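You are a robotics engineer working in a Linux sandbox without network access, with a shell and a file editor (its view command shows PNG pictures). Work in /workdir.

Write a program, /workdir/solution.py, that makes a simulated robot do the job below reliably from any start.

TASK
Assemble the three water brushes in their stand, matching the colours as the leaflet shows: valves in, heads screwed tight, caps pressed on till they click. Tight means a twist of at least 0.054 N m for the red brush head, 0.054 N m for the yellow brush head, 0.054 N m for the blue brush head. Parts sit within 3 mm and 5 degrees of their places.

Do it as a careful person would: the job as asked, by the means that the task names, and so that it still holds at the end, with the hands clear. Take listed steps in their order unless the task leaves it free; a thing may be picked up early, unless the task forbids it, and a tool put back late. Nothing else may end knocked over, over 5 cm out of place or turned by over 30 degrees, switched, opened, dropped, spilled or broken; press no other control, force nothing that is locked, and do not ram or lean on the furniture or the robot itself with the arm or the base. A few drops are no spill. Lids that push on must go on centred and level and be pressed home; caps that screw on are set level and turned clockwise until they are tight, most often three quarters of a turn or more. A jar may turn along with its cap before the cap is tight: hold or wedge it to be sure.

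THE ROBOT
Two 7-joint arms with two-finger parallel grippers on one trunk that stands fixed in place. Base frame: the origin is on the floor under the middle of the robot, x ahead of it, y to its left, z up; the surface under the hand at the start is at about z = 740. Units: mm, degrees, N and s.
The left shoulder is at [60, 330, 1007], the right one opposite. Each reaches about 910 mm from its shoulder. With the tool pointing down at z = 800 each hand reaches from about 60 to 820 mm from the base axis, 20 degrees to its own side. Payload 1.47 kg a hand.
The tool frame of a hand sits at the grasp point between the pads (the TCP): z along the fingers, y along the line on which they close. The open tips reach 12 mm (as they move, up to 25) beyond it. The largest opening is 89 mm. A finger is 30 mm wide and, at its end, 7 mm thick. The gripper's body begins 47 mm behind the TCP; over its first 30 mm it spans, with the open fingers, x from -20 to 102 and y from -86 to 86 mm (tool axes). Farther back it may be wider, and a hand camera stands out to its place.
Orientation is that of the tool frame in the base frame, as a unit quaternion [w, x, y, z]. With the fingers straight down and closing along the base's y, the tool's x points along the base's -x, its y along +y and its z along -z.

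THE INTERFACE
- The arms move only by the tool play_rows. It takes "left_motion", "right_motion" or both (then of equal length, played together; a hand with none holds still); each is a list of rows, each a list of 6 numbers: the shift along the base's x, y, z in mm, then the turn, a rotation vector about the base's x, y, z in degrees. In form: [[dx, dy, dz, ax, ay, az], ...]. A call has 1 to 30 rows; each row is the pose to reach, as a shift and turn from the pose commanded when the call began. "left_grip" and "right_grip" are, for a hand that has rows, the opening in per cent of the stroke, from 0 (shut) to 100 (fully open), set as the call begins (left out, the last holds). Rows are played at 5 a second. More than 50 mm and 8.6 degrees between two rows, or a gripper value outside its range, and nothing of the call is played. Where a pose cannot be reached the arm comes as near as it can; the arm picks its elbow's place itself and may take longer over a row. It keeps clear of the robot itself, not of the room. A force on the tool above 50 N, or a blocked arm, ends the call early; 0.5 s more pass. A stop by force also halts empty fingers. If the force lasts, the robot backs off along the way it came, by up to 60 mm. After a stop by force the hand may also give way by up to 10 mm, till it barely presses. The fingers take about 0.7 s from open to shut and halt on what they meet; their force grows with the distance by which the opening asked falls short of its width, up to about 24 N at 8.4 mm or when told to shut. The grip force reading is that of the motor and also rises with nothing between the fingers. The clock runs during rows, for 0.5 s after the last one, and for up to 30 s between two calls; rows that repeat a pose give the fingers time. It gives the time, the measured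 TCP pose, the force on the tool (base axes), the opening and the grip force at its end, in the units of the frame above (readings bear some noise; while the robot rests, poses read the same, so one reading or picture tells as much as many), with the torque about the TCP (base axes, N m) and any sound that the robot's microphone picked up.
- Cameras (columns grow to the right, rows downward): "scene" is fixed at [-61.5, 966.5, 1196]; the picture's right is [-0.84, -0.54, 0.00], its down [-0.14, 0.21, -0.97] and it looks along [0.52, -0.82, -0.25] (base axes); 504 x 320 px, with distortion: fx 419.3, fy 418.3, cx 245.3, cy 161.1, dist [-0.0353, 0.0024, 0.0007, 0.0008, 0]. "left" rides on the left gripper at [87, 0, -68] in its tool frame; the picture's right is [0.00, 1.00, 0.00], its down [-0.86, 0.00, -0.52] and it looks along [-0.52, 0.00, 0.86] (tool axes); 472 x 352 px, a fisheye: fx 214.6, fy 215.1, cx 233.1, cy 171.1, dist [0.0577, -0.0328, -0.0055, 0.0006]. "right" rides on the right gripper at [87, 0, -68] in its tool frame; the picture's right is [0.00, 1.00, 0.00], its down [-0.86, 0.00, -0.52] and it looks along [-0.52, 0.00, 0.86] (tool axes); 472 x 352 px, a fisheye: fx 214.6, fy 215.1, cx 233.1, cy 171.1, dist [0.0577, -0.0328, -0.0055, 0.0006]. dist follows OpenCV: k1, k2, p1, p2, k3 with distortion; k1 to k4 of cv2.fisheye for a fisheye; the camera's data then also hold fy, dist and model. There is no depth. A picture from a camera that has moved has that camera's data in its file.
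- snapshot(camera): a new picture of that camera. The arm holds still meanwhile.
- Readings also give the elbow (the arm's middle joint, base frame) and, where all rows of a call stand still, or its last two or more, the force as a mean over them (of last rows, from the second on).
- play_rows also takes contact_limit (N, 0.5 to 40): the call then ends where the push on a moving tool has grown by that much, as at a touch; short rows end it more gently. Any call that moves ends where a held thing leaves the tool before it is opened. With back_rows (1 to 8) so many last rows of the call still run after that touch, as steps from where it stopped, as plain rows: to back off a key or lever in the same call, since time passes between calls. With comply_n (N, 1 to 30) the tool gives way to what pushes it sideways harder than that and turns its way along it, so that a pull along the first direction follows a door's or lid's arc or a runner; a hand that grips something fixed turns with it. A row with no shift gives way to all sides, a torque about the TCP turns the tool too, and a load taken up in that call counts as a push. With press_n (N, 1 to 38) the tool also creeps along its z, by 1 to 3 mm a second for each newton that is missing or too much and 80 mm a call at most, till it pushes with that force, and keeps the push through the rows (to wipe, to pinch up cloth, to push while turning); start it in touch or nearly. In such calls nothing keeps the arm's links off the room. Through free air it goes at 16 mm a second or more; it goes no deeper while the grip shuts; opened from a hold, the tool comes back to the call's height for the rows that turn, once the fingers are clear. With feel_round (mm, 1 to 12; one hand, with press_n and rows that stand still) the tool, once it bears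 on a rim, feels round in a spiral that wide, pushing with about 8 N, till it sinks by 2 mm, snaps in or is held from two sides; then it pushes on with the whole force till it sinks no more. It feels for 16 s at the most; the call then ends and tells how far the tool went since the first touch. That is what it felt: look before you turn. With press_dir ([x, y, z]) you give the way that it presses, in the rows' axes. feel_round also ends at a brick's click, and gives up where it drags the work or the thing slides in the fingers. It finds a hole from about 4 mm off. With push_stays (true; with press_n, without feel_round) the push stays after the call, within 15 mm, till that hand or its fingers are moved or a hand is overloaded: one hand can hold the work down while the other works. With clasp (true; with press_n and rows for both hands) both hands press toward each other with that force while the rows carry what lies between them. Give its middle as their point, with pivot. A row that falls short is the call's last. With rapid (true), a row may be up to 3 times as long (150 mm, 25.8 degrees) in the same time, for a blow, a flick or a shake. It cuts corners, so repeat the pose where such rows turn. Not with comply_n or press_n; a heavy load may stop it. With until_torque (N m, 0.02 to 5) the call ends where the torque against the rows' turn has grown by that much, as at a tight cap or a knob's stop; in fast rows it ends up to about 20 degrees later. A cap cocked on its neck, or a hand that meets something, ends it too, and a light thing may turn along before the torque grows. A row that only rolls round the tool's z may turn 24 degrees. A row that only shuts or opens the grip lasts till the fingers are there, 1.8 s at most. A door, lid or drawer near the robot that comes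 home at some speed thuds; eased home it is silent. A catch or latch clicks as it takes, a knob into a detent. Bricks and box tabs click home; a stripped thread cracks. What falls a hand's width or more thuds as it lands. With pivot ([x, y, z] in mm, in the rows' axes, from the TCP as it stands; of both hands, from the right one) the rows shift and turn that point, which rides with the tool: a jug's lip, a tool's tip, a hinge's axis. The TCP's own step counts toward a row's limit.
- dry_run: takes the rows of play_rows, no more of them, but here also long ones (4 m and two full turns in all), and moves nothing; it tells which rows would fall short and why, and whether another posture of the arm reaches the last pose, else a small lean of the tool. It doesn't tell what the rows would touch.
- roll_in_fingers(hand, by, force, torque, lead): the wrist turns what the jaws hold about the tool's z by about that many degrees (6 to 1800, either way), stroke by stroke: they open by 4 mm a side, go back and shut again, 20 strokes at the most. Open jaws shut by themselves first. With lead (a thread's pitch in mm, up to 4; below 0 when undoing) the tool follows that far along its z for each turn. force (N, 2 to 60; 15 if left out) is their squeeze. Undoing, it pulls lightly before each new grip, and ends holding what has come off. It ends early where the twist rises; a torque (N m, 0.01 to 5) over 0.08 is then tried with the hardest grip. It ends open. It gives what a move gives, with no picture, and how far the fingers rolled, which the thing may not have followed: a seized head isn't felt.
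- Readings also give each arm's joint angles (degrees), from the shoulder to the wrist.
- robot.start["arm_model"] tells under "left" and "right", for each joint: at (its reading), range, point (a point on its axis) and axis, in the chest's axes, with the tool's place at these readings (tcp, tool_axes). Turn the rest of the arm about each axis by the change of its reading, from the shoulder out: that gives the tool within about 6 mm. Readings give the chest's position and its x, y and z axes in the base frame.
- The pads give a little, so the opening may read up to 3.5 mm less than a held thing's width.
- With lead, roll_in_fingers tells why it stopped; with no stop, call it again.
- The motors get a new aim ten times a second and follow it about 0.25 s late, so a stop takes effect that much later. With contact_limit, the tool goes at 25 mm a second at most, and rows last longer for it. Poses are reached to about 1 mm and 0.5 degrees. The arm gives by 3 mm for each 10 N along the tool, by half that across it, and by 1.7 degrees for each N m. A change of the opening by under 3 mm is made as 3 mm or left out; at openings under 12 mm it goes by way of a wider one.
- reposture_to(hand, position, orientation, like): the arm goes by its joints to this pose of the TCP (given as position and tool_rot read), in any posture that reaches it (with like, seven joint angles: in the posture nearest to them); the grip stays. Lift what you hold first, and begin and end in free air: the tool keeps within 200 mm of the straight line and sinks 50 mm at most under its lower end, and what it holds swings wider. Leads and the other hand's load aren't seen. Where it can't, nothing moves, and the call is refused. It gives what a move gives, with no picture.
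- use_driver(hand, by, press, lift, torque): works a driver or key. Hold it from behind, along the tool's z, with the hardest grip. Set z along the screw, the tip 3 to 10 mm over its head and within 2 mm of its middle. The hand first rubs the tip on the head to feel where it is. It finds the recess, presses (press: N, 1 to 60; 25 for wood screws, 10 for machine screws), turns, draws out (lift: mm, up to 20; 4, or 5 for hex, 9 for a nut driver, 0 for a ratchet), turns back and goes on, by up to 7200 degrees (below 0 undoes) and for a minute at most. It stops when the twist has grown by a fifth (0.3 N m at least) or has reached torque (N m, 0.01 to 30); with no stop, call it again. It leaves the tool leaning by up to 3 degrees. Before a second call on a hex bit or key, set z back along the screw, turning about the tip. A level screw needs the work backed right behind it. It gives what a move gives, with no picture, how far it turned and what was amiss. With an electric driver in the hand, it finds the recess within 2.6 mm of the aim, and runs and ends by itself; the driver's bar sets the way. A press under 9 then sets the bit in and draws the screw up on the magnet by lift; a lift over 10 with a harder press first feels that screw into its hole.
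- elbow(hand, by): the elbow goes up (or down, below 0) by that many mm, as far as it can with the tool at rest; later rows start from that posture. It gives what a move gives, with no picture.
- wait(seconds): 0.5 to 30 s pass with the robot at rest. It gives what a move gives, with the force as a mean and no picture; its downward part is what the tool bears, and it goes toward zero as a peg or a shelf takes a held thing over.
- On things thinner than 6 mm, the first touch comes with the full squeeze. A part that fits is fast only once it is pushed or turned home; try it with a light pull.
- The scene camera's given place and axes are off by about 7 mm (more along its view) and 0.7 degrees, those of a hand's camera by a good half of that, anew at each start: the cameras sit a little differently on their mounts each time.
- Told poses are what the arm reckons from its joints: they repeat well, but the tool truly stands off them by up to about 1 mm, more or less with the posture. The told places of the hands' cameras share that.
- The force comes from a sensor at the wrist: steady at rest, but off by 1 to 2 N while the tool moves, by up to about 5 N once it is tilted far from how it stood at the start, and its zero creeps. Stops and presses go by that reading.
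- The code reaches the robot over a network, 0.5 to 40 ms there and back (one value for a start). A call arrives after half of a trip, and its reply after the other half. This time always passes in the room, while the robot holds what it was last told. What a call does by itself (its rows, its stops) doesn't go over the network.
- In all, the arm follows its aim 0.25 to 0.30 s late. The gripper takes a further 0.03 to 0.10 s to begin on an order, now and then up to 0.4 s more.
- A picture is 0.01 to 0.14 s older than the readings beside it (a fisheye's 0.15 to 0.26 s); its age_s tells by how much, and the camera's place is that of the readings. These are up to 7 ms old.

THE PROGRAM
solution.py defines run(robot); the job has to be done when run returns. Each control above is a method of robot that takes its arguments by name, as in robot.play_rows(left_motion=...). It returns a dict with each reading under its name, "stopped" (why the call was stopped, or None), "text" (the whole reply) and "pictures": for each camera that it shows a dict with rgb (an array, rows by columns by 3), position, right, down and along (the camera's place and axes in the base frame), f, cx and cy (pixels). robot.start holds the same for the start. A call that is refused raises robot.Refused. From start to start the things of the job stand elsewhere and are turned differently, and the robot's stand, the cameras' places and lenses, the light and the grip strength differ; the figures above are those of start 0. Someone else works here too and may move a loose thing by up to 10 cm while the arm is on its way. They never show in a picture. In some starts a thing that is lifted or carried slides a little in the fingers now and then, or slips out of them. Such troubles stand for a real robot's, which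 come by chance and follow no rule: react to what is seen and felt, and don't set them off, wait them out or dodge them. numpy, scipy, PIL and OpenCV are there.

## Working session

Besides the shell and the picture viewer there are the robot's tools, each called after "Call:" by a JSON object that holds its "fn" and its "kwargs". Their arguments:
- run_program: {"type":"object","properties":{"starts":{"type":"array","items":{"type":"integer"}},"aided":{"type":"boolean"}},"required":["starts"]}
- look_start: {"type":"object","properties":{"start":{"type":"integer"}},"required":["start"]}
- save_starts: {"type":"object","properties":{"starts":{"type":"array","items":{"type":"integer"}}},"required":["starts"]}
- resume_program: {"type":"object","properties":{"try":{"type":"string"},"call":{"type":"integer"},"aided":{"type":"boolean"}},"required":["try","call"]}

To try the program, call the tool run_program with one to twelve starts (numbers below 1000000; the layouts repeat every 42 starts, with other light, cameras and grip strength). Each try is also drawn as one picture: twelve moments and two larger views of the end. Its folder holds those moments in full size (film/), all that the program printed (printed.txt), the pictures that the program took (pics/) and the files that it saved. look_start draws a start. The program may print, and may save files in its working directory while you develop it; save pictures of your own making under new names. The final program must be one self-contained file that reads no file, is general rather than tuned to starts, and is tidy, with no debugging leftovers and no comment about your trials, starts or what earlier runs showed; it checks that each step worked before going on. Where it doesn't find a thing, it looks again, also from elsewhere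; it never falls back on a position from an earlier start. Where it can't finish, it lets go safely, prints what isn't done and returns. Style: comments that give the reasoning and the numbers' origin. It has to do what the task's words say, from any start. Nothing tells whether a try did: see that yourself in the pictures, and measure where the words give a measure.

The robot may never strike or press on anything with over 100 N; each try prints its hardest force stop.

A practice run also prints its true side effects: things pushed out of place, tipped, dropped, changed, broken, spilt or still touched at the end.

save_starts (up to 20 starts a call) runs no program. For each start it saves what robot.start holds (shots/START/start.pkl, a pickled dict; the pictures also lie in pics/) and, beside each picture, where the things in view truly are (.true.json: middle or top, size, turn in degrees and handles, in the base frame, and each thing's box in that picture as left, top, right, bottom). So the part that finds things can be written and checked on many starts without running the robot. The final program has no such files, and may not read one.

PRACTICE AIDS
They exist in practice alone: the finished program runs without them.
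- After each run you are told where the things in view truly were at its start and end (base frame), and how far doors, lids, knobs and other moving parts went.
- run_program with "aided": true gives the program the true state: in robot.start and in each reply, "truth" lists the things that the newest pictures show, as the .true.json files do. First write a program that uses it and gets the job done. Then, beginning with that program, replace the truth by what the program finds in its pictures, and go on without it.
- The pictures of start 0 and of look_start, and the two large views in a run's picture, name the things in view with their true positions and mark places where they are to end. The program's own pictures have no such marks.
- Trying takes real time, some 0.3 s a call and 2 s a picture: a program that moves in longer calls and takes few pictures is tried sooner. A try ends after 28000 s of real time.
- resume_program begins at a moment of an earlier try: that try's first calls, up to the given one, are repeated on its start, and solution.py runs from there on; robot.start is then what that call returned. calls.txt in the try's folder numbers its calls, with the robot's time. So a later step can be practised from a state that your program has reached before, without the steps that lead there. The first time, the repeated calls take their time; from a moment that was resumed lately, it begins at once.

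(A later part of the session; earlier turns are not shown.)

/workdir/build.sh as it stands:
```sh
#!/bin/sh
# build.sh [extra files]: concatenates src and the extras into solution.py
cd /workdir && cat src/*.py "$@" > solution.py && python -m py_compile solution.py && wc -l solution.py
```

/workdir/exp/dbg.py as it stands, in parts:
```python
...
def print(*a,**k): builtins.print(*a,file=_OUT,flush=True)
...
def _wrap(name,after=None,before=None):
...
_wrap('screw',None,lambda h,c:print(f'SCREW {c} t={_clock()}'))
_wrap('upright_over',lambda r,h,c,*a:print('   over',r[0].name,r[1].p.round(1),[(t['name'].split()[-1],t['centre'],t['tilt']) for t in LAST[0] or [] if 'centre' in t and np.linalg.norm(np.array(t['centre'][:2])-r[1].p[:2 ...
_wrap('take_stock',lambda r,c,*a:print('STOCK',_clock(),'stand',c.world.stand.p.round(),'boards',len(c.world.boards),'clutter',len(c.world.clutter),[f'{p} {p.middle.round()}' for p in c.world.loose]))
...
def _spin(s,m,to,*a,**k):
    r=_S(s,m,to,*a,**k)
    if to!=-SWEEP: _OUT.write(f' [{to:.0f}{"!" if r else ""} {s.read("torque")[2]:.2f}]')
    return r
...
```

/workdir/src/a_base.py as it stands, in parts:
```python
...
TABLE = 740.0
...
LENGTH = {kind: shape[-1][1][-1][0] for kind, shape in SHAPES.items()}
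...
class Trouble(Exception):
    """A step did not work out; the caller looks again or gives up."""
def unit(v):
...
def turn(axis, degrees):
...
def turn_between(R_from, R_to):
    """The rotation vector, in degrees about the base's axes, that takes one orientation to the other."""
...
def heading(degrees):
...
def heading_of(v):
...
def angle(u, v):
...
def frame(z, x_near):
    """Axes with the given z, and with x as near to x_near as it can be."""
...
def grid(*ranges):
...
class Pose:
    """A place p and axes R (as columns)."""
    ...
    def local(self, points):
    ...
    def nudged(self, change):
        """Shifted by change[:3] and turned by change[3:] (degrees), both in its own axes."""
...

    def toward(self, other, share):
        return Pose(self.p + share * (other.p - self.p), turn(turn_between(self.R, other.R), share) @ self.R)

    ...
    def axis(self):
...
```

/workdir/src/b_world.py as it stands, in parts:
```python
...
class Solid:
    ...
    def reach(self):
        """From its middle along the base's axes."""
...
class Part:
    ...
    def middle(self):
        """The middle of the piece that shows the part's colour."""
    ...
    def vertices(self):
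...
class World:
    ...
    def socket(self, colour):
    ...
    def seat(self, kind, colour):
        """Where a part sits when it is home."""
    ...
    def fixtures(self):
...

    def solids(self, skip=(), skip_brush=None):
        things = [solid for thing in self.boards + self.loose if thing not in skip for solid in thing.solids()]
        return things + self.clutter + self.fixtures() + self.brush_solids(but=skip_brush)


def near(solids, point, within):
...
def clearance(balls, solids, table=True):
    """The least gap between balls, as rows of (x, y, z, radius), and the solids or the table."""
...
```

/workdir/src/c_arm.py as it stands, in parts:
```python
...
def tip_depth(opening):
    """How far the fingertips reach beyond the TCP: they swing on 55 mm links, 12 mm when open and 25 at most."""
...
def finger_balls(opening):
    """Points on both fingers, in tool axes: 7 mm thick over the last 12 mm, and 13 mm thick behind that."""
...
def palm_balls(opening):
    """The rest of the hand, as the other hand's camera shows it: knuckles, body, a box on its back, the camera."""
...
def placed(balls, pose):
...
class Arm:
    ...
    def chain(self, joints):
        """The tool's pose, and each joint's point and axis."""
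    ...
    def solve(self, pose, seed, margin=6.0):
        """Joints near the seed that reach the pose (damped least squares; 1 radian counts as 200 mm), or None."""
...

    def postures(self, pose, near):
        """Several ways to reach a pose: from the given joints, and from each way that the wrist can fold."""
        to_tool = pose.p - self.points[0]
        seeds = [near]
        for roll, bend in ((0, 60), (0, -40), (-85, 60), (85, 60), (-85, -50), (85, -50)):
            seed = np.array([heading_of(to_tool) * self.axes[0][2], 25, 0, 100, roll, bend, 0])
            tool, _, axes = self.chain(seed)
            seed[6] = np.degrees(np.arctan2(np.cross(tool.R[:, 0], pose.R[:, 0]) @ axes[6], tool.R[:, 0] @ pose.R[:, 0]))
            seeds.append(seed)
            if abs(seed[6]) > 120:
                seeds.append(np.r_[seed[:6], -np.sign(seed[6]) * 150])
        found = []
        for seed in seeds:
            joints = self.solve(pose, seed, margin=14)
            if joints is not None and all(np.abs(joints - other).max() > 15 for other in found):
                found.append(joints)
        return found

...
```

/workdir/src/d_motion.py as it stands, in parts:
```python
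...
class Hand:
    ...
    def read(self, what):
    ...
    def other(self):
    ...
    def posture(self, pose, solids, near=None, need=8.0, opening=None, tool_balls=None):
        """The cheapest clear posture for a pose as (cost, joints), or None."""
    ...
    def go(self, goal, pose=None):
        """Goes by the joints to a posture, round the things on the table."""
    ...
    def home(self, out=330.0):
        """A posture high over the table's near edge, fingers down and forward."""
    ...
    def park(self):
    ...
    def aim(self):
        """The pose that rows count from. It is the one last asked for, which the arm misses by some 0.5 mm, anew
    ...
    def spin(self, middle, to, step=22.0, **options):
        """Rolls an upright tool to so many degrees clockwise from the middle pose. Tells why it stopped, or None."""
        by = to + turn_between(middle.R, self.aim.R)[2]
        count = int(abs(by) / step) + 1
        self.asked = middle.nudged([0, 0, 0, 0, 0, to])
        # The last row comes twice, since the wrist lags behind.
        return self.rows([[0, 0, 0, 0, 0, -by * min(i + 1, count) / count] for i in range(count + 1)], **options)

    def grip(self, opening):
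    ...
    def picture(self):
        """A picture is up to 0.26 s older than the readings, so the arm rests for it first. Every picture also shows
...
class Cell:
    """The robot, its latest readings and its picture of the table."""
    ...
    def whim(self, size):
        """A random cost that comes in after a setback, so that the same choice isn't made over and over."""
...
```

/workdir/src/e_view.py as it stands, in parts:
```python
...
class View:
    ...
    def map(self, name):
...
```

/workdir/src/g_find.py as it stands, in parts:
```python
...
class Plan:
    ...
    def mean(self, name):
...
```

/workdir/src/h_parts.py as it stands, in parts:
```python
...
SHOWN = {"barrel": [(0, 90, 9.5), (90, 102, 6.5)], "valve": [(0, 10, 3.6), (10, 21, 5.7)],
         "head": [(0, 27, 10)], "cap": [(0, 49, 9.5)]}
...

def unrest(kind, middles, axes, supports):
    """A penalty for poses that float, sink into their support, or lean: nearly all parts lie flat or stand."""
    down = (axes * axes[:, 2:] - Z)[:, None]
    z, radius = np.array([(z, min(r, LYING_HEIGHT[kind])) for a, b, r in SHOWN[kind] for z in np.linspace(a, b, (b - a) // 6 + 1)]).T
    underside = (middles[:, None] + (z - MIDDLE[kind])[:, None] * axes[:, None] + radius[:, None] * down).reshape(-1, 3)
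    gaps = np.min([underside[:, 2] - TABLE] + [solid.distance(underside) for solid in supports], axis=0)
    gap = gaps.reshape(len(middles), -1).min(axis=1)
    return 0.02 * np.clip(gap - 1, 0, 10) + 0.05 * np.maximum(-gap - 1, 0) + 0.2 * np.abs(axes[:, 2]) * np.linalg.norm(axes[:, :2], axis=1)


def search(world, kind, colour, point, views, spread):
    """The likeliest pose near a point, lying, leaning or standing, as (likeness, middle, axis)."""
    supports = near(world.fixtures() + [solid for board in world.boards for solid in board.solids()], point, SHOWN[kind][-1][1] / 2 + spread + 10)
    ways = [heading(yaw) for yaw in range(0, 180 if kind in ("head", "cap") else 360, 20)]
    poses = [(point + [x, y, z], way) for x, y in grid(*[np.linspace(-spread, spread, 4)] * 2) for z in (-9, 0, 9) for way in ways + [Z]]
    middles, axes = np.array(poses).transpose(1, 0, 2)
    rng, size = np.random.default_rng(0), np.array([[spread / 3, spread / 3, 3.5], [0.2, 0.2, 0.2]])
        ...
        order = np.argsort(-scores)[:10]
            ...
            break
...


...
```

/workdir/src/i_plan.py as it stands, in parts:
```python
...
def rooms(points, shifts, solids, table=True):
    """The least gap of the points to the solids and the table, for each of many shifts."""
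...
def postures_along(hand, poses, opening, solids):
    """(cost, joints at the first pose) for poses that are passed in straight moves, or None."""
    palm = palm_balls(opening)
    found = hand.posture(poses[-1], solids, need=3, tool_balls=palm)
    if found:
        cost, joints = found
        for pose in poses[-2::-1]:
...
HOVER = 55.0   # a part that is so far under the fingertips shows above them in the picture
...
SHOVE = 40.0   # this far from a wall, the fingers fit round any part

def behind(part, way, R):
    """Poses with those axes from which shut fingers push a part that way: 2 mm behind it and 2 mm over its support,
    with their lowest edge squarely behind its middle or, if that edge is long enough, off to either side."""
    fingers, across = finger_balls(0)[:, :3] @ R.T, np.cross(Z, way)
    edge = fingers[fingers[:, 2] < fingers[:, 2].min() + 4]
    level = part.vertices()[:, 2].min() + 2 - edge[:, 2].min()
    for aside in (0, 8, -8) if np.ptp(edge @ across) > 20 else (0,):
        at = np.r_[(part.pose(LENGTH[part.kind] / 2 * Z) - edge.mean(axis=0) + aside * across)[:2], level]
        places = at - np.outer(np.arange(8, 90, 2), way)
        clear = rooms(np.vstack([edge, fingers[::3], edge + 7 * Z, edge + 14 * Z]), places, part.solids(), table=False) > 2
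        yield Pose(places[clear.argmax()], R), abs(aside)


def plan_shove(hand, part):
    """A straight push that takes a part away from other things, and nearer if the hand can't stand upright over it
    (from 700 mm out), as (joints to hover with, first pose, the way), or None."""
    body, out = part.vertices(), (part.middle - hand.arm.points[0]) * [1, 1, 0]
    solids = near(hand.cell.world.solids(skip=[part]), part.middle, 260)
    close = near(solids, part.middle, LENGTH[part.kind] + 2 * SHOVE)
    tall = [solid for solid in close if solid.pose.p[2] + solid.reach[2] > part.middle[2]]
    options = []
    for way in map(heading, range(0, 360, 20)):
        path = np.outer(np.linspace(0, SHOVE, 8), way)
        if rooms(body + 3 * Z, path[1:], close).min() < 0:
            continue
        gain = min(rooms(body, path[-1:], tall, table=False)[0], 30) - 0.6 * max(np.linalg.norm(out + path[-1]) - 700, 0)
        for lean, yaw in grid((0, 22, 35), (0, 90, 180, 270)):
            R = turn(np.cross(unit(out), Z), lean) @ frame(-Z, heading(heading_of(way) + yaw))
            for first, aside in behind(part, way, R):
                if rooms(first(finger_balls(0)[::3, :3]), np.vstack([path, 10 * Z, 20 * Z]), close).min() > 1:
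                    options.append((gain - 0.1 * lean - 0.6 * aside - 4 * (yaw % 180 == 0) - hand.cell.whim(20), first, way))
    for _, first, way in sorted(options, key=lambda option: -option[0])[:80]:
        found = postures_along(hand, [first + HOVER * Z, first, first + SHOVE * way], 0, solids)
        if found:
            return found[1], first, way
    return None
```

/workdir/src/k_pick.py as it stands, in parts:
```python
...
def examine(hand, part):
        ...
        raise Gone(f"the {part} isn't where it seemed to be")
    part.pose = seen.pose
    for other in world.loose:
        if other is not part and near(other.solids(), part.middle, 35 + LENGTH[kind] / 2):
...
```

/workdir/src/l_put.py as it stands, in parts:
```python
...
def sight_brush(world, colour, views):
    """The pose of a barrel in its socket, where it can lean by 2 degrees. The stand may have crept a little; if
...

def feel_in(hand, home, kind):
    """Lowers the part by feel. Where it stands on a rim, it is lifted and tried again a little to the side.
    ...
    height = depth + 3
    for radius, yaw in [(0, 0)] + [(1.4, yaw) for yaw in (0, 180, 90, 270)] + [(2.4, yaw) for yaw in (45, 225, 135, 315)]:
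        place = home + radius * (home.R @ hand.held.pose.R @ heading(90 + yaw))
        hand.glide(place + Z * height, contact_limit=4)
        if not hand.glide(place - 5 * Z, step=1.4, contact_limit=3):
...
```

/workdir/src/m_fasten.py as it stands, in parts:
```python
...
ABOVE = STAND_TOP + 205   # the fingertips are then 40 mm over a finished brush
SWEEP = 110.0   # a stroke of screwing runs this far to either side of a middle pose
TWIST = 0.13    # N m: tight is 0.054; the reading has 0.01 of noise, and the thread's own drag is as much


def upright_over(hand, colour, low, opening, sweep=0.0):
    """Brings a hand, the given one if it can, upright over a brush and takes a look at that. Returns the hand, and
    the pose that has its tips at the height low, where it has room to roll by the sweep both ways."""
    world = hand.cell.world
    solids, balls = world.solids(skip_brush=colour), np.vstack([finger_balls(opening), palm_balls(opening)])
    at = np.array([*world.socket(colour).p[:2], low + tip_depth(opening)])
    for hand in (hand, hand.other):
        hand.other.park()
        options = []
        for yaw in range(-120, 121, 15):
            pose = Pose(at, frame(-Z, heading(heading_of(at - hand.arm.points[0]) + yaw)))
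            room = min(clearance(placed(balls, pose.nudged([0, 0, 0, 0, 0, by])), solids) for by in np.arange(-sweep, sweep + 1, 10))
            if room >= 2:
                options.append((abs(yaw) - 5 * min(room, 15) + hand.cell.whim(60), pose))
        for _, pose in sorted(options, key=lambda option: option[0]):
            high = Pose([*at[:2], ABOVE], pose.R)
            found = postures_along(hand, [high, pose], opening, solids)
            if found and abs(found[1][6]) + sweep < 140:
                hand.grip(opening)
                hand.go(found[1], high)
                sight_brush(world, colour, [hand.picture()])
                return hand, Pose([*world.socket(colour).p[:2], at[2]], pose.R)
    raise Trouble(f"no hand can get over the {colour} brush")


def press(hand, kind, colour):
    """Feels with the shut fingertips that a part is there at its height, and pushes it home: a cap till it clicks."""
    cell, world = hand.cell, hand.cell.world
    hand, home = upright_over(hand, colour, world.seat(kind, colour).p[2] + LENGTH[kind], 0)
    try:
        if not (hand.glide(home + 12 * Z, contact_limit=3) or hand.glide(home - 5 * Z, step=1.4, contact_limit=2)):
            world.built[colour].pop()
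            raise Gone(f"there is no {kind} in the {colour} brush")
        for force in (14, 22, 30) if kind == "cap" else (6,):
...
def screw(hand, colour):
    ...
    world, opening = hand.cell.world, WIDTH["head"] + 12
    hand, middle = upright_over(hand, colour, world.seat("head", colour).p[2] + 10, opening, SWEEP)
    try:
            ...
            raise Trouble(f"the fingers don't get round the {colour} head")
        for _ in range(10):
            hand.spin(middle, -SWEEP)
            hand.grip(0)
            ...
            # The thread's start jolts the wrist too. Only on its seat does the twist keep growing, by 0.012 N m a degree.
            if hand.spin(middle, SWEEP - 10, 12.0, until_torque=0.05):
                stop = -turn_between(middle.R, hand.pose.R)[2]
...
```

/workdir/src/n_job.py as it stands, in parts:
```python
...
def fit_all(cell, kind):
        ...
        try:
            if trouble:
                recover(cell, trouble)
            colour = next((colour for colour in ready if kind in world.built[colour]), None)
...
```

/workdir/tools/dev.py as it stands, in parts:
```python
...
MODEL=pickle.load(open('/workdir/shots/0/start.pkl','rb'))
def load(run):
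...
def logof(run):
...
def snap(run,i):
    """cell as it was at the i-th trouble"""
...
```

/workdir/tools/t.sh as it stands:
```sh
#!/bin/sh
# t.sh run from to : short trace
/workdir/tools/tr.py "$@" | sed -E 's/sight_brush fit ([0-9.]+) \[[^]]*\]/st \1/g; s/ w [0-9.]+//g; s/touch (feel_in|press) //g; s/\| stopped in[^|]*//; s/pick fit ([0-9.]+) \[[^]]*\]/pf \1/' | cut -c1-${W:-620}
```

```bash
cd /workdir; for s in 1 5 7 8 10 11 13 16 35; do echo "== $s"; python tools/tr.py 021_start$s -e | cut -c1-160 | tail -30; done
```

```text
== 1
1058 END 1072.2 real 1967 cpu 152
== 5
131 LAY red barrel t=131.2
386 no hand can get over the red brush
386 no hand can get over the red brush
386 no hand can get over the red brush
460 STOCK
621 LAY valve t=620.8
995 the red head isn't where it seemed to be
1020 STOCK
1404 END 1419.3 real 2527 cpu 232
== 7
327 the valve isn't where it seemed to be
354 STOCK
872 > hop off [ 43.   3.   3. 124. -48.  82.  72.] [ 10.   1.  17. 103.  -0.  75.  -4.] [ 31.   1.  -4. 103.  -0.  75.  -4.]
1154 END 1164.9 real 2196 cpu 167
== 8
321 > play_rows 331.4 stopped in row 2 (left hand): the held thing left the tool; the commanded pose is now the measured one
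331 the valve isn't between the fingers
357 STOCK
398 the fingers can't get at the valve
502 the fingers met something on their way down to the valve
531 LAY valve t=530.6
630 the fingers met something on their way down to the valve
657 LAY valve t=657.4
702 > reposture_to 707.0 stopped (left hand): the held thing left the tool; the commanded pose is now the measured one
707 > hop off [  21.   -5.    0.  146.    0.   39. -129.] [ 37.   7.   2. 139. -31.  57. -35.] [ 20.  -6.   8. 152. -16.  33. -90.]
707 the left hand was held up on its way
771 STOCK
802 the valve isn't where it seemed to be
874 STOCK
905 the valve isn't where it seemed to be
974 STOCK
1617 the yellow cap isn't where it seemed to be
1642 STOCK
1705 END 1716.4 real 2933 cpu 293
== 10
370 the valve isn't where it seemed to be
395 STOCK
418 the valve isn't where it seemed to be
485 STOCK
594 LAY valve t=594.1
1315 END 1328.2 real 2334 cpu 188
== 11
1070 END 1083.9 real 2050 cpu 159
== 13
398 the valve isn't where it seemed to be
424 STOCK
1086 > hop off [-14.  24.  11. 127. -45. -17. -33.] [ -4.  34.  -6. 145. -52. -82.   3.] [ 19.  39. -28. 143. -48. -92.  13.]
1193 END 1204.5 real 2171 cpu 171
== 16
313 the valve isn't where it seemed to be
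340 STOCK
431 the valve isn't where it seemed to be
455 STOCK
479 the valve isn't where it seemed to be
544 STOCK
568 the valve isn't where it seemed to be
636 STOCK
683 the fingers can't get at the valve
808 the valve isn't where it seemed to be
840 STOCK
881 LAY valve t=880.6
1546 END 1559.7 real 2738 cpu 268
== 35
333 > reposture_to 335.8 stopped (left hand): the held thing left the tool; the commanded pose is now the measured one
336 > hop off [ 15.  50. -28.  68.  23.  68.  77.] [25. 46. -7. 52.  5. 82.  0.] [ 19.  48. -18.  62.  15.  73.  46.]
336 the left hand was held up on its way
363 STOCK
471 LAY valve t=471.0
566 the valve isn't where it seemed to be
594 STOCK
632 LAY valve t=632.1
1319 END 1333.7 real 2330 cpu 194
```

Call:
{"fn": "save_starts", "kwargs": {"starts": [48,90,51,54]}}

```text
shots/48: start.pkl, pics/000_scene.true.json, pics/000_right.true.json, pics/000_left.true.json
shots/90: start.pkl, pics/000_scene.true.json, pics/000_right.true.json, pics/000_left.true.json
shots/51: start.pkl, pics/000_scene.true.json, pics/000_right.true.json, pics/000_left.true.json
shots/54: start.pkl, pics/000_scene.true.json, pics/000_right.true.json, pics/000_left.true.json
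```

```bash
cd /workdir; export OMP_NUM_THREADS=1; python - <<'E'
import json,glob
for s in (6,48,90,9,51,12,54):
    T={}
    for f in glob.glob(f'/workdir/shots/{s}/pics/*.true.json'):
        for t in json.load(open(f))['things']:
            if 'centre' in t and any(k in t['name'] for k in('cap','stand','head')): T[t['name']]=t['centre']
    print(s,[(k.replace(' brush',''),[int(x) for x in v[:2]]) for k,v in sorted(T.items())])
E
W=520 tools/t.sh 021_start8 300 720 | grep -v '^PRESS'
```

```text
6 [('blue cap', [917, -199]), ('blue head', [738, -170]), ('red cap', [732, -121]), ('red head', [693, -276]), ('water stand', [675, 47]), ('yellow cap', [667, -213]), ('yellow head', [640, -143])]
48 [('blue cap', [917, -199]), ('blue head', [738, -170]), ('red cap', [732, -121]), ('red head', [694, -276]), ('water stand', [675, 48]), ('yellow cap', [668, -212]), ('yellow head', [640, -143])]
90 [('blue cap', [917, -199]), ('blue head', [738, -170]), ('red cap', [732, -121]), ('red head', [693, -276]), ('water stand', [675, 47]), ('yellow cap', [667, -213]), ('yellow head', [640, -143])]
9 [('blue cap', [709, -350]), ('blue head', [792, -23]), ('red cap', [591, -90]), ('red head', [759, -110]), ('water stand', [646, -3]), ('yellow cap', [589, -186]), ('yellow head', [605, -374])]
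51 [('blue cap', [709, -350]), ('blue head', [792, -23]), ('red cap', [591, -90]), ('red head', [759, -110]), ('water stand', [646, -3]), ('yellow cap', [589, -186]), ('yellow head', [605, -374])]
12 [('blue cap', [721, -326]), ('blue head', [767, -178]), ('red cap', [550, -255]), ('red head', [555, -208]), ('water stand', [583, 13]), ('yellow cap', [542, -147]), ('yellow head', [750, -217])]
54 [('blue cap', [721, -326]), ('blue head', [767, -178]), ('red cap', [550, -255]), ('red head', [555, -208]), ('water stand', [583, 13]), ('yellow cap', [542, -147]), ('yellow head', [750, -217])]
| #32 | #33 | examined valve [679.7 185.9 761.4] [-0 0 1] err [-0.3 -0.1 -0.6] tilt 0/0 
PICK valve left t=310.6 pitch 0 side 1 tip [3 11] open 20.4 merit 1.10 tilt 0 | #34 | come_down fit 0.87 [679.6 185.9 748.5] | > play_rows 331.4 stopped in row 2 (left hand): the held thing left the tool; the commanded pose is now the measured one | touch pick lim None at [676.9 186.8 854.5] short [0.1 0.1 0.1] F [-0.1 0.4 0.4] | snap 0 t=331.4 the valve isn't between the fingers | the valve isn't between the fingers | #35 | #36 | #37 | #38 | #39 | #40 
STOCK 356.7 stand [550 -56 776] boards 2 clutter 19 ['red cap [728 -287 759]', 'yellow head [604 -322 760]', 'blue head [694 -152 759]', 'red head [639 -329 760]', 'blue cap [557 -298 759]', 'valve [760 236 746]', 'valve [690 211 755]', 'valve [730 193 761]', 'yellow cap [759 -160 750]'] 
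EXAMINE valve left t=356.7 [730 193 761] | #41 | #42 | examined valve [729.1 193.4 761.5] [0 0 1] err [0.1 0.4 -0.5] tilt 0/0 
SHOVE valve left t=397.7 None 
SHOVE valve right t=397.7 None | snap 1 t=397.7 the fingers can't get at the valve | the fingers can't get at the valve 
EXAMINE valve left t=397.7 [729 193 761] | #43 | #44 | examined valve [729.3 193.4 761.9] [0 -0 1] err [0.3 0.4 -0.1] tilt 0/0 
PICK valve left t=418.4 pitch 45 side 1 tip [-9 22] open 20.4 merit 0.37 tilt 45 | #45 | come_down fit 0.77 [729 193.3 748.9] | picked 
PUT valve red t=439.6 | #46 | held 0.90 [-0 0.1 0.1] 0.1 err [-0.6 0.9 -0.2] tilt 0/1 | st 1.00 | brush 0.68 [603.3 -42.1 850 ] | #47 | held 0.78 [-0 0.2 0 ] 0.0 err [0.2 0.3 -0.3] tilt 0/1 | st 0.97 | brush 0.71 [603 -41.8 850 ] | home [597.4 -35.9 879.6] | lim 3 at [597.9 -35.7 880 ] short [0.5 0.2 5.3] F [-0.7 0.2 0.2] | in True 
EXAMINE valve left t=473.3 [760 236 746] | #49 | #50 | examined valve [759.3 236.1 746.2] [0.9 -0.44 -0 ] err [-0.5 0 0.2] tilt 90/90 
PICK valve left t=483.5 pitch 90 side -1 tip [-4.5 15.33] open 22 merit 0.62 tilt 0 | #51 | come_down fit 0.99 [748 242.1 746.2] | touch come_down lim 3 at [763 237.1 772 ] short [0.5 -0.3 5.4] F [-0.1 0.6 0.4] | snap 2 t=502.0 the fingers met something on their way down to the valve | the fingers met something on their way down to the valve 
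EXAMINE valve left t=502.0 [689 210 755] | #52 | #53 | examined valve [689.1 210 755.1] [0.45 0.89 -0 ] err [0.2 0.2 0.1] tilt 90/90 
PICK valve left t=512.7 pitch 85 side -1 tip [-1.5 5 ] open 30 merit 0.80 tilt 10 | #54 | come_down fit 0.97 [683.1 198.5 754.9] | picked 
LAY valve t=530.6 | touch lay_down lim 2 at [425.9 193.2 768.8] short [0 -0.1 6.3] F [-0.2 0.3 0.5] 
EXAMINE valve left t=543.0 [420 200 746] | #55 | #56 | examined valve [419.6 199.2 745.5] [-1 0.04 -0 ] err [0.6 0.1 -0.5] tilt 90/90 
PICK valve left t=551.4 pitch 90 side -1 tip [-3 26] open 20.4 merit 0.69 tilt 0 | #57 | come_down fit 1.00 [432.3 198.5 745.5] | picked 
PUT valve yellow t=566.0 | #58 | held 1.00 [0 0 -0.1] 0.1 err [0.2 -0.1 0 ] tilt 0/1 | st 0.00 | brush 0.96 [550.2 -59.8 849.7] | #59 | held 1.00 [-0 0 0] 0.1 err [-0 -0.6 0.2] tilt 0/1 | st 1.00 | brush 0.74 [549.9 -56.8 849.6] | home [539 -37.7 866 ] | lim 3 at [539.6 -38.4 866.2] short [0.6 -0.7 5.2] F [-0.4 0.6 0.3] | in True 
EXAMINE valve left t=603.9 [759 236 746] | #61 | #62 | examined valve [759.7 236.5 745.5] [0.9 -0.44 0 ] err [-0.1 0.4 -0.5] tilt 90/90 
PICK valve left t=612.8 pitch 90 side -1 tip [-3.75 15.33] open 27 merit 0.74 tilt 0 | #63 | come_down fit 1.00 [748.1 241.9 745.4] | touch come_down lim 3 at [763.5 237.7 770.9] short [0.7 -0 4.2] F [0.2 0.2 0.2] | snap 3 t=630.5 the fingers met something on their way down to the valve | the fingers met something on their way down to the valve 
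EXAMINE valve left t=630.5 [760 236 745] | #64 | #65 | examined valve [759.8 236.4 745.8] [0.9 -0.44 -0 ] err [0 0.2 -0.2] tilt 90/90 
PICK valve left t=641.0 pitch 90 side -1 tip [-4.5 15.33] open 27 merit 0.74 tilt 0 | #66 | come_down fit 1.00 [748.1 242.2 745.6] | picked 
LAY valve t=657.4 | touch lay_down lim 2 at [417.9 197.3 765.8] short [-0.1 -0.4 5.2] F [0.1 0.2 0.7] 
EXAMINE valve left t=673.2 [420 200 746] | #67 | #68 | examined valve [423.1 200.4 745.3] [-0.86 -0.51 -0 ] err [-0.2 0.4 -0.7] tilt 90/90 
PICK valve left t=681.9 pitch 90 side 1 tip [-3 26] open 20.4 merit 0.93 tilt 0 | #69 | come_down fit 1.00 [434.8 207.1 745.4] | picked 
PUT valve blue t=702.0 | > reposture_to 707.0 stopped (left hand): the held thing left the tool; the commanded pose is now the measured one | snap 4 t=707.0 the left hand was held up on its way | > hop off [21 -5 0 146 0 39 -129] [37 7 2 139 -31 57 -35] [20 -6 8 152 -16 33 -90] | the left hand was held up on its way | #70 | #71 | #72
```

```bash
cd /workdir; cp -r src src_021; python - <<'E'
import re
def sub(f,a,b):
    s=open(f).read(); assert s.count(a)==1,(f,a[:50],s.count(a)); open(f,'w').write(s.replace(a,b))

# A: leaning stances
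sub('src/d_motion.py','''        """Rolls an upright tool to so many degrees clockwise from the middle pose. Tells why it stopped, or None."""
        by = to + turn_between(middle.R, self.aim.R)[2]
        count = int(abs(by) / step) + 1
        self.asked = middle.nudged([0, 0, 0, 0, 0, to])
''','''        """Turns the tool about the vertical to so many degrees clockwise from the middle pose. Tells why it stopped,
        or None."""
        by = to + turn_between(middle.R, self.aim.R)[2]
        count = int(abs(by) / (step if middle.axis[2] < -0.999 else 8)) + 1   # only a pure roll may have longer rows
        self.asked = middle.spun(to)
''')
sub('src/a_base.py','''    def toward(self, other, share):''','''    def spun(self, clockwise):
        """Turned about the vertical."""
        return Pose(self.p, turn(Z, -clockwise) @ self.R)

    def toward(self, other, share):''')
s=open('src/m_fasten.py').read()
a=s.index('SWEEP = 110.0'); b=s.index('def press(')
s=s[:a]+'''TWIST = 0.13   # N m: tight is 0.054; the reading has 0.01 of noise, and the thread's own drag is as much
# How far the fingers lean outward over a brush, and how far they then turn to either side. Upright they reach 680 mm
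# from the shoulder, and a lean adds 4 mm a degree. At 30 degrees the tips' lower edge is straight under the TCP.
PRESSING = [(0, 0), (30, 0)]
SCREWING = [(0, 110), (15, 60), (25, 45)]


def get_over(hand, colour, low, opening, stances):
    """Brings a hand, the given one if it can, over a brush and takes a look at that. Returns the hand, the pose that
    has its tips at the height low, and how far it has room to turn from there both ways."""
    world = hand.cell.world
    solids, balls = world.solids(skip_brush=colour), np.vstack([finger_balls(opening), palm_balls(opening)])
    for (lean, sweep), hand in itertools.product(stances, (hand, hand.other)):
        at = np.array([*world.socket(colour).p[:2], low + tip_depth(opening) / np.cos(np.radians(lean))])
        if np.linalg.norm((at - hand.arm.points[0])[:2]) > 680 + 4 * lean:
            continue
        hand.other.park()
        options = []
        for yaw in range(-120, 121, 15):
            pose = Pose(at, turn(Y, -lean) @ frame(-Z, X)).spun(yaw - heading_of(at - hand.arm.points[0]))
            room = min(clearance(placed(balls, pose.spun(by)), solids) for by in np.arange(-sweep, sweep + 1, 5))
            if room >= 2:
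                options.append((abs(yaw) - 5 * min(room, 15) + hand.cell.whim(60), pose))
        for _, pose in sorted(options, key=lambda option: option[0]):
            high = Pose([*at[:2], ABOVE], pose.R)
            found = postures_along(hand, [high, pose], opening, solids)
            if found and abs(found[1][6]) + sweep < 140 \\
                    and all(hand.arm.solve(pose.spun(by), found[1]) is not None for by in (-sweep, sweep)):
                hand.grip(opening)
                hand.go(found[1], high)
                sight_brush(world, colour, [hand.picture()])
                return hand, Pose([*world.socket(colour).p[:2], at[2]], pose.R), sweep
    raise Trouble(f"no hand can get over the {colour} brush")


'''+s[b:]
s=s.replace('hand, home = upright_over(hand, colour, world.seat(kind, colour).p[2] + LENGTH[kind], 0)','hand, home, _ = get_over(hand, colour, world.seat(kind, colour).p[2] + LENGTH[kind], 0, PRESSING)')
s=s.replace('hand, middle = upright_over(hand, colour, world.seat("head", colour).p[2] + 10, opening, SWEEP)','hand, middle, sweep = get_over(hand, colour, world.seat("head", colour).p[2] + 10, opening, SCREWING)')
s=s.replace('for _ in range(10):\n            hand.spin(middle, -SWEEP)','for _ in range(1100 // sweep):\n            hand.spin(middle, -sweep)').replace('SWEEP - 10','sweep - 10')
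open('src/m_fasten.py','w').write(s)
sub('exp/dbg.py',"_wrap('upright_over',lambda r,h,c,*a:print('   over',r[0].name,r[1].p.round(1),","_wrap('get_over',lambda r,h,c,*a:print('   over',r[0].name,r[1].p.round(1),f'lean {angle(r[1].axis,-Z):.0f}',")
sub('exp/dbg.py',"if to!=-SWEEP:","if to not in(-110,-60,-45):")

# B
sub('src/n_job.py','''        try:
            if trouble:''','''        if cell.setbacks > 2:   # one stubborn brush shall not hold up the others
            ready = [ready[cell.setbacks % len(ready)]]
        try:
            if trouble:''')

# C
sub('src/l_put.py','''    for radius, yaw in [(0, 0)] + [(1.4, yaw) for yaw in (0, 180, 90, 270)] + [(2.4, yaw) for yaw in (45, 225, 135, 315)]:
        place = home + radius * (home.R @ hand.held.pose.R @ heading(90 + yaw))
''','''    for across, along in FEELERS:
        place = home + home.R @ hand.held.pose.R @ [across, along * (1.4 if kind == "barrel" else 1), 0]
''')
sub('src/l_put.py','''def feel_in(hand''','''# Where to try, across the pads and along them. The chamfers catch 1.5 mm; a swing between the pads is hard to see, and
# puts the foot farther off, most of all a long barrel's.
FEELERS = [(0, 0), (0, 1.5), (0, -1.5), (0, 3), (0, -3), (1.5, 0), (-1.5, 0), (0, 4.5), (0, -4.5),
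           (1.7, 1.7), (-1.7, -1.7), (-1.7, 1.7), (1.7, -1.7)]


def feel_in(hand''')

# D
sub('src/h_parts.py','''def unrest(kind, middles, axes, supports):
    """A penalty for poses that float, sink into their support, or lean: nearly all parts lie flat or stand."""
    down''','''def gap_under(kind, middles, axes, supports):
    """For many poses at once: how far the part is over the table or the nearest support."""
    down''')
sub('src/h_parts.py','''    gap = gaps.reshape(len(middles), -1).min(axis=1)
    return 0.02''','''    return gaps.reshape(len(middles), -1).min(axis=1)


def unrest(kind, middles, axes, supports):
    """A penalty for poses that float, sink into their support, or lean: nearly all parts lie flat or stand."""
    gap = gap_under(kind, middles, axes, supports)
    return 0.02''')
sub('src/h_parts.py','''    supports = near(world.fixtures() + [solid for board in world.boards for solid in board.solids()], point, SHOWN[kind][-1][1] / 2 + spread + 10)''','''    supports = near(world.supports(), point, SHOWN[kind][-1][1] / 2 + spread + 10)''')
sub('src/b_world.py','''    def solids(self, skip=(), skip_brush=None):''','''    def supports(self):
        return self.fixtures() + [solid for board in self.boards for solid in board.solids()]

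    def solids(self, skip=(), skip_brush=None):''')
sub('src/k_pick.py','''    part.pose = seen.pose
    for other''','''    sunk = -gap_under(kind, seen.middle[None], seen.pose.axis[None], world.supports())[0]
    part.pose = seen.pose + Z * max(sunk - 0.5, 0)   # its shadow can draw the outline down
    for other''')

# E
s=open('src/i_plan.py').read()
a=s.index('def behind(')
s=s[:a]+'''def behind(part, way, R):
    """Poses with those axes from which shut fingers push a part that way, each with a cost. They are 2 mm behind it;
    best low down and squarely behind its middle, else off to a side, or so high that they pass over a board's edge."""
    fingers, across, heights = finger_balls(0)[:, :3] @ R.T, np.cross(Z, way), part.vertices()[:, 2]
    edge = fingers[fingers[:, 2] < fingers[:, 2].min() + 4]
    front = np.vstack([edge, fingers[::3], edge + 7 * Z, edge + 14 * Z])
    for aside, up in grid((0, 4, -4, 9, -9), (2, 11)):
        if abs(aside) < np.ptp(edge @ across) / 2 - 2 and up < np.ptp(heights) - 6:
            at = part.pose(LENGTH[part.kind] / 2 * Z) - edge.mean(axis=0) + aside * across
            at[2] = max(heights.min(), TABLE) + up - edge[:, 2].min()
            places = at - np.outer(np.arange(8, LENGTH[part.kind] / 2 + 34, 2), way)
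            clear = rooms(front, places, part.solids(), table=False) > 2
            yield Pose(places[clear.argmax()], R), 0.6 * abs(aside) + 0.4 * up


def plan_shove(hand, part):
    """A straight push that takes a part away from other things, and nearer if the hand can't stand upright over it
    (from 700 mm out), as (joints to hover with, first pose, the way), or None. On the way the part may slide along
    a wall, and loose parts may be pushed aside."""
    world, fingers = hand.cell.world, finger_balls(0)[::3, :3]
    body, out = part.vertices(), (part.middle - hand.arm.points[0]) * [1, 1, 0]
    close, fixed = (near(world.solids(skip), part.middle, LENGTH[part.kind] + 2 * SHOVE) for skip in ([part], world.loose))
    tall = [solid for solid in close if solid.pose.p[2] + solid.reach[2] > part.middle[2]]
    options = []
    for way in map(heading, heading_of(part.pose.axis) + np.arange(0, 360, 15)):
        path = np.outer(np.linspace(0, SHOVE, 8), way)
        if rooms(body + 3 * Z, path, fixed).min() < -2.5:
            continue
        gain = min(rooms(body, path[-1:], tall, table=False)[0], 30) - 0.6 * max(np.linalg.norm(out + path[-1]) - 700, 0) \\
            + 3 * min(rooms(body + 3 * Z, path, close).min(), 0)
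        for lean, yaw in grid((0, 22, 35, 48), (0, 90)):
            R = turn(np.cross(unit(out), Z), lean) @ frame(-Z, heading(heading_of(way) + yaw))
            for first, cost in behind(part, way, R):
                if rooms(first(fingers), np.outer([0, 10, 20], Z), close).min() > 1 and rooms(first(fingers), path, fixed).min() > 1:
                    merit = gain - cost - 0.1 * lean - 4 * (yaw == 0) + 2 * min(rooms(first(fingers), path, close).min(), 0)
                    options += [(merit - hand.cell.whim(20), first.nudged([0, 0, 0, 0, 0, flip]), way) for flip in (0, 180)]
    solids = world.solids(skip=[part])
    for _, first, way in sorted(options, key=lambda option: -option[0]):
        poses = [first + HOVER * Z, first, first + SHOVE * way]
        found = all(map(hand.arm.may_reach, poses)) and postures_along(hand, poses, 0, solids)
        if found:
            return found[1], first, way
    return None
'''
open('src/i_plan.py','w').write(s)
E
cat > exp/u5.py <<'E'
exec(open('tools/dev.py').read())
c=Cell(types.SimpleNamespace(start=MODEL)); a=c.hands['right'].arm
for j4 in (10,15,21,25,30,45):
    t,p,ax=a.chain(np.array([0,30,0,j4,0,40,0.])); print(j4,np.linalg.norm(p[4]-p[0]),t.local(p[4]),t.local(p[6]))
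E
python exp/u5.py
```

```text
10 644.6659216862412 [ -75.99   -0.09 -246.71] [   0.01   -0.06 -149.8 ]
15 647.2187500111422 [ -75.99   -0.09 -246.71] [   0.01   -0.06 -149.8 ]
21 648.6667658609312 [ -75.99   -0.09 -246.71] [   0.01   -0.06 -149.8 ]
25 648.6511221632239 [ -75.99   -0.09 -246.71] [   0.01   -0.06 -149.8 ]
30 647.5278834615395 [ -75.99   -0.09 -246.71] [   0.01   -0.06 -149.8 ]
45 636.8337756565556 [ -75.99   -0.09 -246.71] [   0.01   -0.06 -149.8 ]
```

```bash
cd /workdir; export OMP_NUM_THREADS=1; cat > tools/ed.py <<'E'
def sub(f,a,b):
    f='/workdir/'+f; s=open(f).read(); assert s.count(a)==1,(f,a[:60],s.count(a)); open(f,'w').write(s.replace(a,b))
E
python - <<'E'
exec(open('tools/ed.py').read())
sub('src/c_arm.py','''    def postures(self, pose, near):
        """Several ways to reach a pose: from the given joints, and from each way that the wrist can fold."""
''','''    def may_reach(self, pose):
        """By the arm's model the wrist is 247 mm behind the TCP and 76 mm off its axis, and 648 mm from the shoulder
        at full stretch."""
        x, y, z = pose.local(self.points[0])
        return np.hypot(np.hypot(x, y) - 76, z + 247) < 646

    def postures(self, pose, near):
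        """Several ways to reach a pose: from the given joints, and from each way that the wrist can fold."""
        if not self.may_reach(pose):
            return []
''')
sub('src/m_fasten.py','''        if np.linalg.norm((at - hand.arm.points[0])[:2]) > 680 + 4 * lean:
            continue
        hand.other.park()
        options = []
        for yaw in range(-120, 121, 15):
            pose = Pose(at, turn(Y, -lean) @ frame(-Z, X)).spun(yaw - heading_of(at - hand.arm.points[0]))
            room = min(clearance(placed(balls, pose.spun(by)), solids) for by in np.arange(-sweep, sweep + 1, 5))
            if room >= 2:
                options.append((abs(yaw) - 5 * min(room, 15) + hand.cell.whim(60), pose))
        for _, pose in sorted(options, key=lambda option: option[0]):
            high = Pose([*at[:2], ABOVE], pose.R)
            found''','''        options = []
        for yaw in range(-120, 121, 15):
            pose = Pose(at, turn(Y, -lean) @ frame(-Z, X)).spun(yaw - heading_of(at - hand.arm.points[0]))
            high = pose + Z * (ABOVE - at[2])
            if all(map(hand.arm.may_reach, (high, pose.spun(-sweep), pose.spun(sweep)))):
                room = min(clearance(placed(balls, pose.spun(by)), solids) for by in np.arange(-sweep, sweep + 1, 5))
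                if room >= 2:
                    options.append((abs(yaw) - 5 * min(room, 15) + hand.cell.whim(60), pose, high))
        for _, pose, high in sorted(options, key=lambda option: option[0]):
            hand.other.park()
            found''')
sub('src/m_fasten.py','''            if found and abs(found[1][6]) + sweep < 140 \\
                    and all(hand.arm.solve(pose.spun(by), found[1]) is not None for by in (-sweep, sweep)):''','''            if found and abs(found[1][6]) + sweep < 140:''')
sub('src/i_plan.py','''    for _, first, way in sorted(options, key=lambda option: -option[0]):
        poses = [first + HOVER * Z, first, first + SHOVE * way]
        found = all(map(hand.arm.may_reach, poses)) and postures_along(hand, poses, 0, solids)
''','''    for _, first, way in sorted(options, key=lambda option: -option[0]):
        found = postures_along(hand, [first + HOVER * Z, first, first + SHOVE * way], 0, solids)
''')
sub('src/i_plan.py','''    palm = palm_balls(opening)
    found = hand.posture(poses[-1], solids, need=3, tool_balls=palm)
''','''    palm = palm_balls(opening)
    found = all(map(hand.arm.may_reach, poses)) and clearance(placed(palm, poses[-1]), solids) >= 3 \\
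        and hand.posture(poses[-1], solids, need=3, tool_balls=palm)
''')
E
cat > exp/u4.py <<'E'
exec(open('tools/dev.py').read())
def show(c,hand,part):
    t=time.time(); r=plan_shove(hand,part)
    print(part,part.middle,part.pose.axis,r and (r[1].p,'lean',round(angle(r[1].axis,-Z)),r[1].R[:,1],'way',r[2],r[0]),round(time.time()-t,1))
c=snap('021_start12',9); w=c.world; hand=c.hands['right']
for part in [p for p in w.loose if p.kind=='head']: show(c,hand,part)
c=snap('021_start6',21); w=c.world; hand=c.hands['right']
for part in [p for p in w.loose if p.kind=='cap' and p.colour=='blue']: show(c,hand,part)
c=snap('021_start8',1); w=c.world; hand=c.hands['left']
for part in [p for p in w.loose if p.kind=='valve']: show(c,hand,part)
E
python exp/u4.py
```

```text
the fingers can't get at the yellow head 1386.9
blue head [ 767.92 -195.6   748.82] [-0.06  1.   -0.  ] (array([ 757.62, -133.25,  767.81]), 'lean', 22, array([-0.93, -0.05, -0.37]), 'way', array([ 0.06, -1.  ,  0.  ]), array([22.53, 45.82, -8.29, 82.81,  6.56, 29.93, 99.46])) 0.9
yellow head [ 746.99 -200.81  749.08] [ 0.18 -0.98 -0.  ] (array([ 744.14, -177.75,  779.12]), 'lean', 22, array([ 0.18, -0.98, -0.  ]), 'way', array([ 0.18, -0.98,  0.  ]), array([19.73, 40.11, -8.38, 90.76,  8.66, 27.67, -2.92])) 1.0
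the fingers can't get at the blue cap 849.4
blue cap [ 916.95 -198.57  750.24] [ 0.08 -1.   -0.  ] None 0.9
the fingers can't get at the valve 397.7
valve [760.25 236.33 745.58] [ 0.91 -0.4  -0.  ] (array([742.72, 215.68, 768.58]), 'lean', 22, array([ 0.85, -0.4 ,  0.36]), 'way', array([0.4 , 0.91, 0.  ]), array([ 19.62,  39.92, -11.52,  93.47,  13.16,  25.69,  67.51])) 0.5
valve [689.14 210.13 754.98] [0.47 0.88 0.  ] (array([679.85, 188.08, 775.54]), 'lean', 0, array([-0.03,  1.  ,  0.  ]), 'way', array([-0.03,  1.  ,  0.  ]), array([   1.23,   41.41,   15.88,   82.06,  -12.29,   58.23, -158.29])) 1.0
valve [729.07 193.41 761.45] [0. 0. 1.] (array([731.95, 210.37, 787.83]), 'lean', 22, array([-0.09, -0.99,  0.04]), 'way', array([-0.09, -1.  ,  0.  ]), array([11.89, 35.62, -2.12, 96.35,  3.77, 26.1 ,  2.42])) 1.1
```

```bash
cd /workdir; export OMP_NUM_THREADS=1; cat > exp/u6.py <<'E'
exec(open('tools/dev.py').read())
for s in (1,5,6,7,8,9,10,11,12,13,16,35):
    L=logof(f'021_start{s}'); e=L[-1]; T=[t for x in L for t in x['truth'] or [] if 'leaflet' in t['name']][0]
    p,R=e['world']['leaflet']; print(s,p,heading_of(R[:,0]),T['centre'],T['yaw'],T['size'])
c=snap('021_start6',21); w=c.world; hand=c.hands['right']
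part=[p for p in w.loose if p.kind=='cap' and p.colour=='blue'][0]
out=(part.middle-hand.arm.points[0])*[1,1,0]
for lean in (40,48,55,62):
  for yaw in (0,90):
    for hd in (184,199,214,229):
        way=heading(hd); R=turn(np.cross(unit(out),Z),lean)@frame(-Z,heading(hd+yaw))
        for first,cost in behind(part,way,R):
            x,y,z=first.local(hand.arm.points[0]); d=np.hypot(np.hypot(x,y)-76,z+247)
            if d<655: print(lean,yaw,hd,first.p,round(cost,1),round(d,1),rooms(first(finger_balls(0)[::3,:3]),np.outer([0,10,20],Z),w.solids([part])).min().round(1),round(clearance(placed(palm_balls(0),first),w.solids([part]))))
E
python exp/u6.py
```

```text
1 [782.97  -6.26 743.  ] -89.5978092576659 [878.0, -5.0, 873.0] -90.0 [420.0, 193.0, 265.0]
5 [834.12 -22.6  743.8 ] -90.78838441824394 [929.0, -25.0, 873.0] -91.0 [420.0, 193.0, 265.0]
6 [887.18  39.58 743.15] -89.64416891475311 [981.0, 39.0, 873.0] -90.0 [420.0, 193.0, 265.0]
7 [ 755.61 -213.26  743.12] -89.47225301127487 [849.0, -214.0, 873.0] -89.0 [420.0, 193.0, 265.0]
8 [781.41  30.02 743.48] -89.22811469521594 [876.0, 31.0, 873.0] -89.0 [420.0, 193.0, 265.0]
9 [828.12  49.32 743.09] -90.00833956527067 [923.0, 49.0, 873.0] -90.0 [420.0, 193.0, 265.0]
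10 [831.    49.34 742.9 ] -90.2463278906428 [926.0, 49.0, 873.0] -90.0 [420.0, 193.0, 265.0]
11 [775.87  -1.69 743.3 ] -93.09250799615575 [871.0, -7.0, 873.0] -93.0 [420.0, 193.0, 265.0]
12 [779.57   0.63 743.54] -89.84378579214909 [875.0, 0.0, 873.0] -90.0 [420.0, 193.0, 265.0]
13 [ 776.14 -108.79  742.49] -92.34683658924665 [871.0, -114.0, 873.0] -92.0 [420.0, 193.0, 265.0]
16 [764.41   4.74 743.45] -91.34378516377492 [859.0, 2.0, 873.0] -91.0 [420.0, 193.0, 265.0]
35 [829.17   0.62 743.91] -88.7311592281143 [924.0, 2.0, 873.0] -89.0 [420.0, 193.0, 265.0]
the fingers can't get at the blue cap 849.4
48 0 184 [ 925.9  -199.78  779.41] 4.4 652.2 11.9 -6
48 0 184 [ 926.18 -203.77  779.41] 6.8 651.9 11.9 -6
48 0 184 [ 925.62 -195.79  779.41] 6.8 652.5 11.3 -6
48 0 199 [ 922.96 -193.36  779.77] 4.4 650.3 5.5 -9
48 0 199 [ 924.26 -197.15  779.77] 6.8 650.9 9.2 -9
48 0 199 [ 923.55 -188.93  779.77] 6.8 651.5 1.0 -6
48 0 214 [ 920.87 -187.32  780.17] 4.4 649.1 -2.8 -1
48 0 229 [ 921.05 -177.25  779.74] 4.4 651.1 -13.9 9
55 0 184 [ 924.09 -199.1   778.27] 4.4 645.6 11.9 -23
55 0 184 [ 924.37 -203.09  778.27] 6.8 645.3 11.9 -23
55 0 184 [ 923.81 -195.11  778.27] 6.8 645.9 10.6 -23
55 0 199 [ 922.87 -193.79  778.67] 4.4 645.1 5.9 -21
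55 0 199 [ 922.28 -198.22  778.67] 6.8 643.9 10.3 -21
55 0 199 [ 921.57 -190.    778.67] 6.8 644.5 2.1 -21
55 0 214 [ 922.2  -185.62  779.11] 4.4 645.7 -4.6 -15
55 0 229 [ 926.49 -172.15  778.63] 4.4 652.2 -19.0 -4
55 0 229 [ 928.2  -176.29  778.63] 6.8 653.1 -14.9 -4
55 0 229 [ 926.1  -166.51  769.63] 3.2 654.9 -24.7 -13
55 0 229 [ 922.16 -171.04  778.63] 6.8 648.2 -20.2 -4
55 90 184 [ 929.33 -195.87  772.28] 4.4 652.5 8.0 15
55 90 184 [ 929.6  -199.86  772.28] 6.8 652.2 11.6 15
55 90 184 [ 929.05 -191.88  772.28] 6.8 652.8 4.0 12
55 90 184 [ 929.95 -204.85  772.28] 9.8 651.8 11.6 15
55 90 184 [ 928.7  -186.89  772.28] 9.8 653.3 -1.0 8
55 90 199 [ 930.54 -196.97  773.39] 4.4 653.3 8.7 15
55 90 199 [ 931.84 -200.75  773.39] 6.8 654.0 12.5 16
55 90 199 [ 931.13 -192.53  773.39] 6.8 654.5 4.3 10
55 90 199 [ 931.58 -206.13  773.39] 9.8 653.0 12.7 16
55 90 214 [ 929.37 -192.84  775.98] 4.4 652.1 2.9 10
55 90 214 [ 929.95 -197.27  775.98] 6.8 652.0 7.4 14
55 90 214 [ 930.45 -187.28  775.98] 6.8 654.0 -2.6 4
55 90 229 [ 928.23 -182.49  777.87] 4.4 652.2 -7.7 -1
62 0 184 [ 923.75 -199.59  776.73] 4.4 645.8 11.9 -39
62 0 184 [ 924.03 -203.58  776.73] 6.8 645.5 11.9 -39
62 0 184 [ 923.47 -195.6   776.73] 6.8 646.2 10.9 -39
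62 0 199 [ 922.63 -193.08  777.16] 4.4 645.6 5.3 -38
62 0 199 [ 922.04 -197.51  777.16] 6.8 644.4 9.7 -38
62 0 199 [ 921.33 -189.3   777.16] 6.8 645.0 1.5 -38
62 0 214 [ 925.88 -183.57  777.64] 4.4 650.0 -6.6 -31
62 0 214 [ 926.45 -188.01  777.64] 6.8 649.9 -2.1 -31
62 0 214 [ 925.3  -179.14  777.64] 6.8 650.2 -11.0 -31
62 0 229 [ 924.94 -171.08  777.13] 4.4 651.3 -20.2 -19
62 0 229 [ 926.65 -175.22  777.13] 6.8 652.3 -16.0 -19
62 0 229 [ 919.3  -171.48  777.13] 6.8 645.9 -19.8 -19
62 90 199 [ 931.52 -199.92  771.47] 6.8 654.7 11.8 6
62 90 214 [ 930.78 -191.69  774.27] 4.4 654.4 1.8 9
62 90 229 [ 927.69 -182.4   776.3 ] 4.4 652.3 -7.9 1
```

```bash
cd /workdir; ./build.sh exp/dbg.py; df -h /workdir | tail -1; du -sh runs
```

```text
2186 solution.py
/dev/vda        252G  4.0G   78G   5% /
2.3G	runs
```

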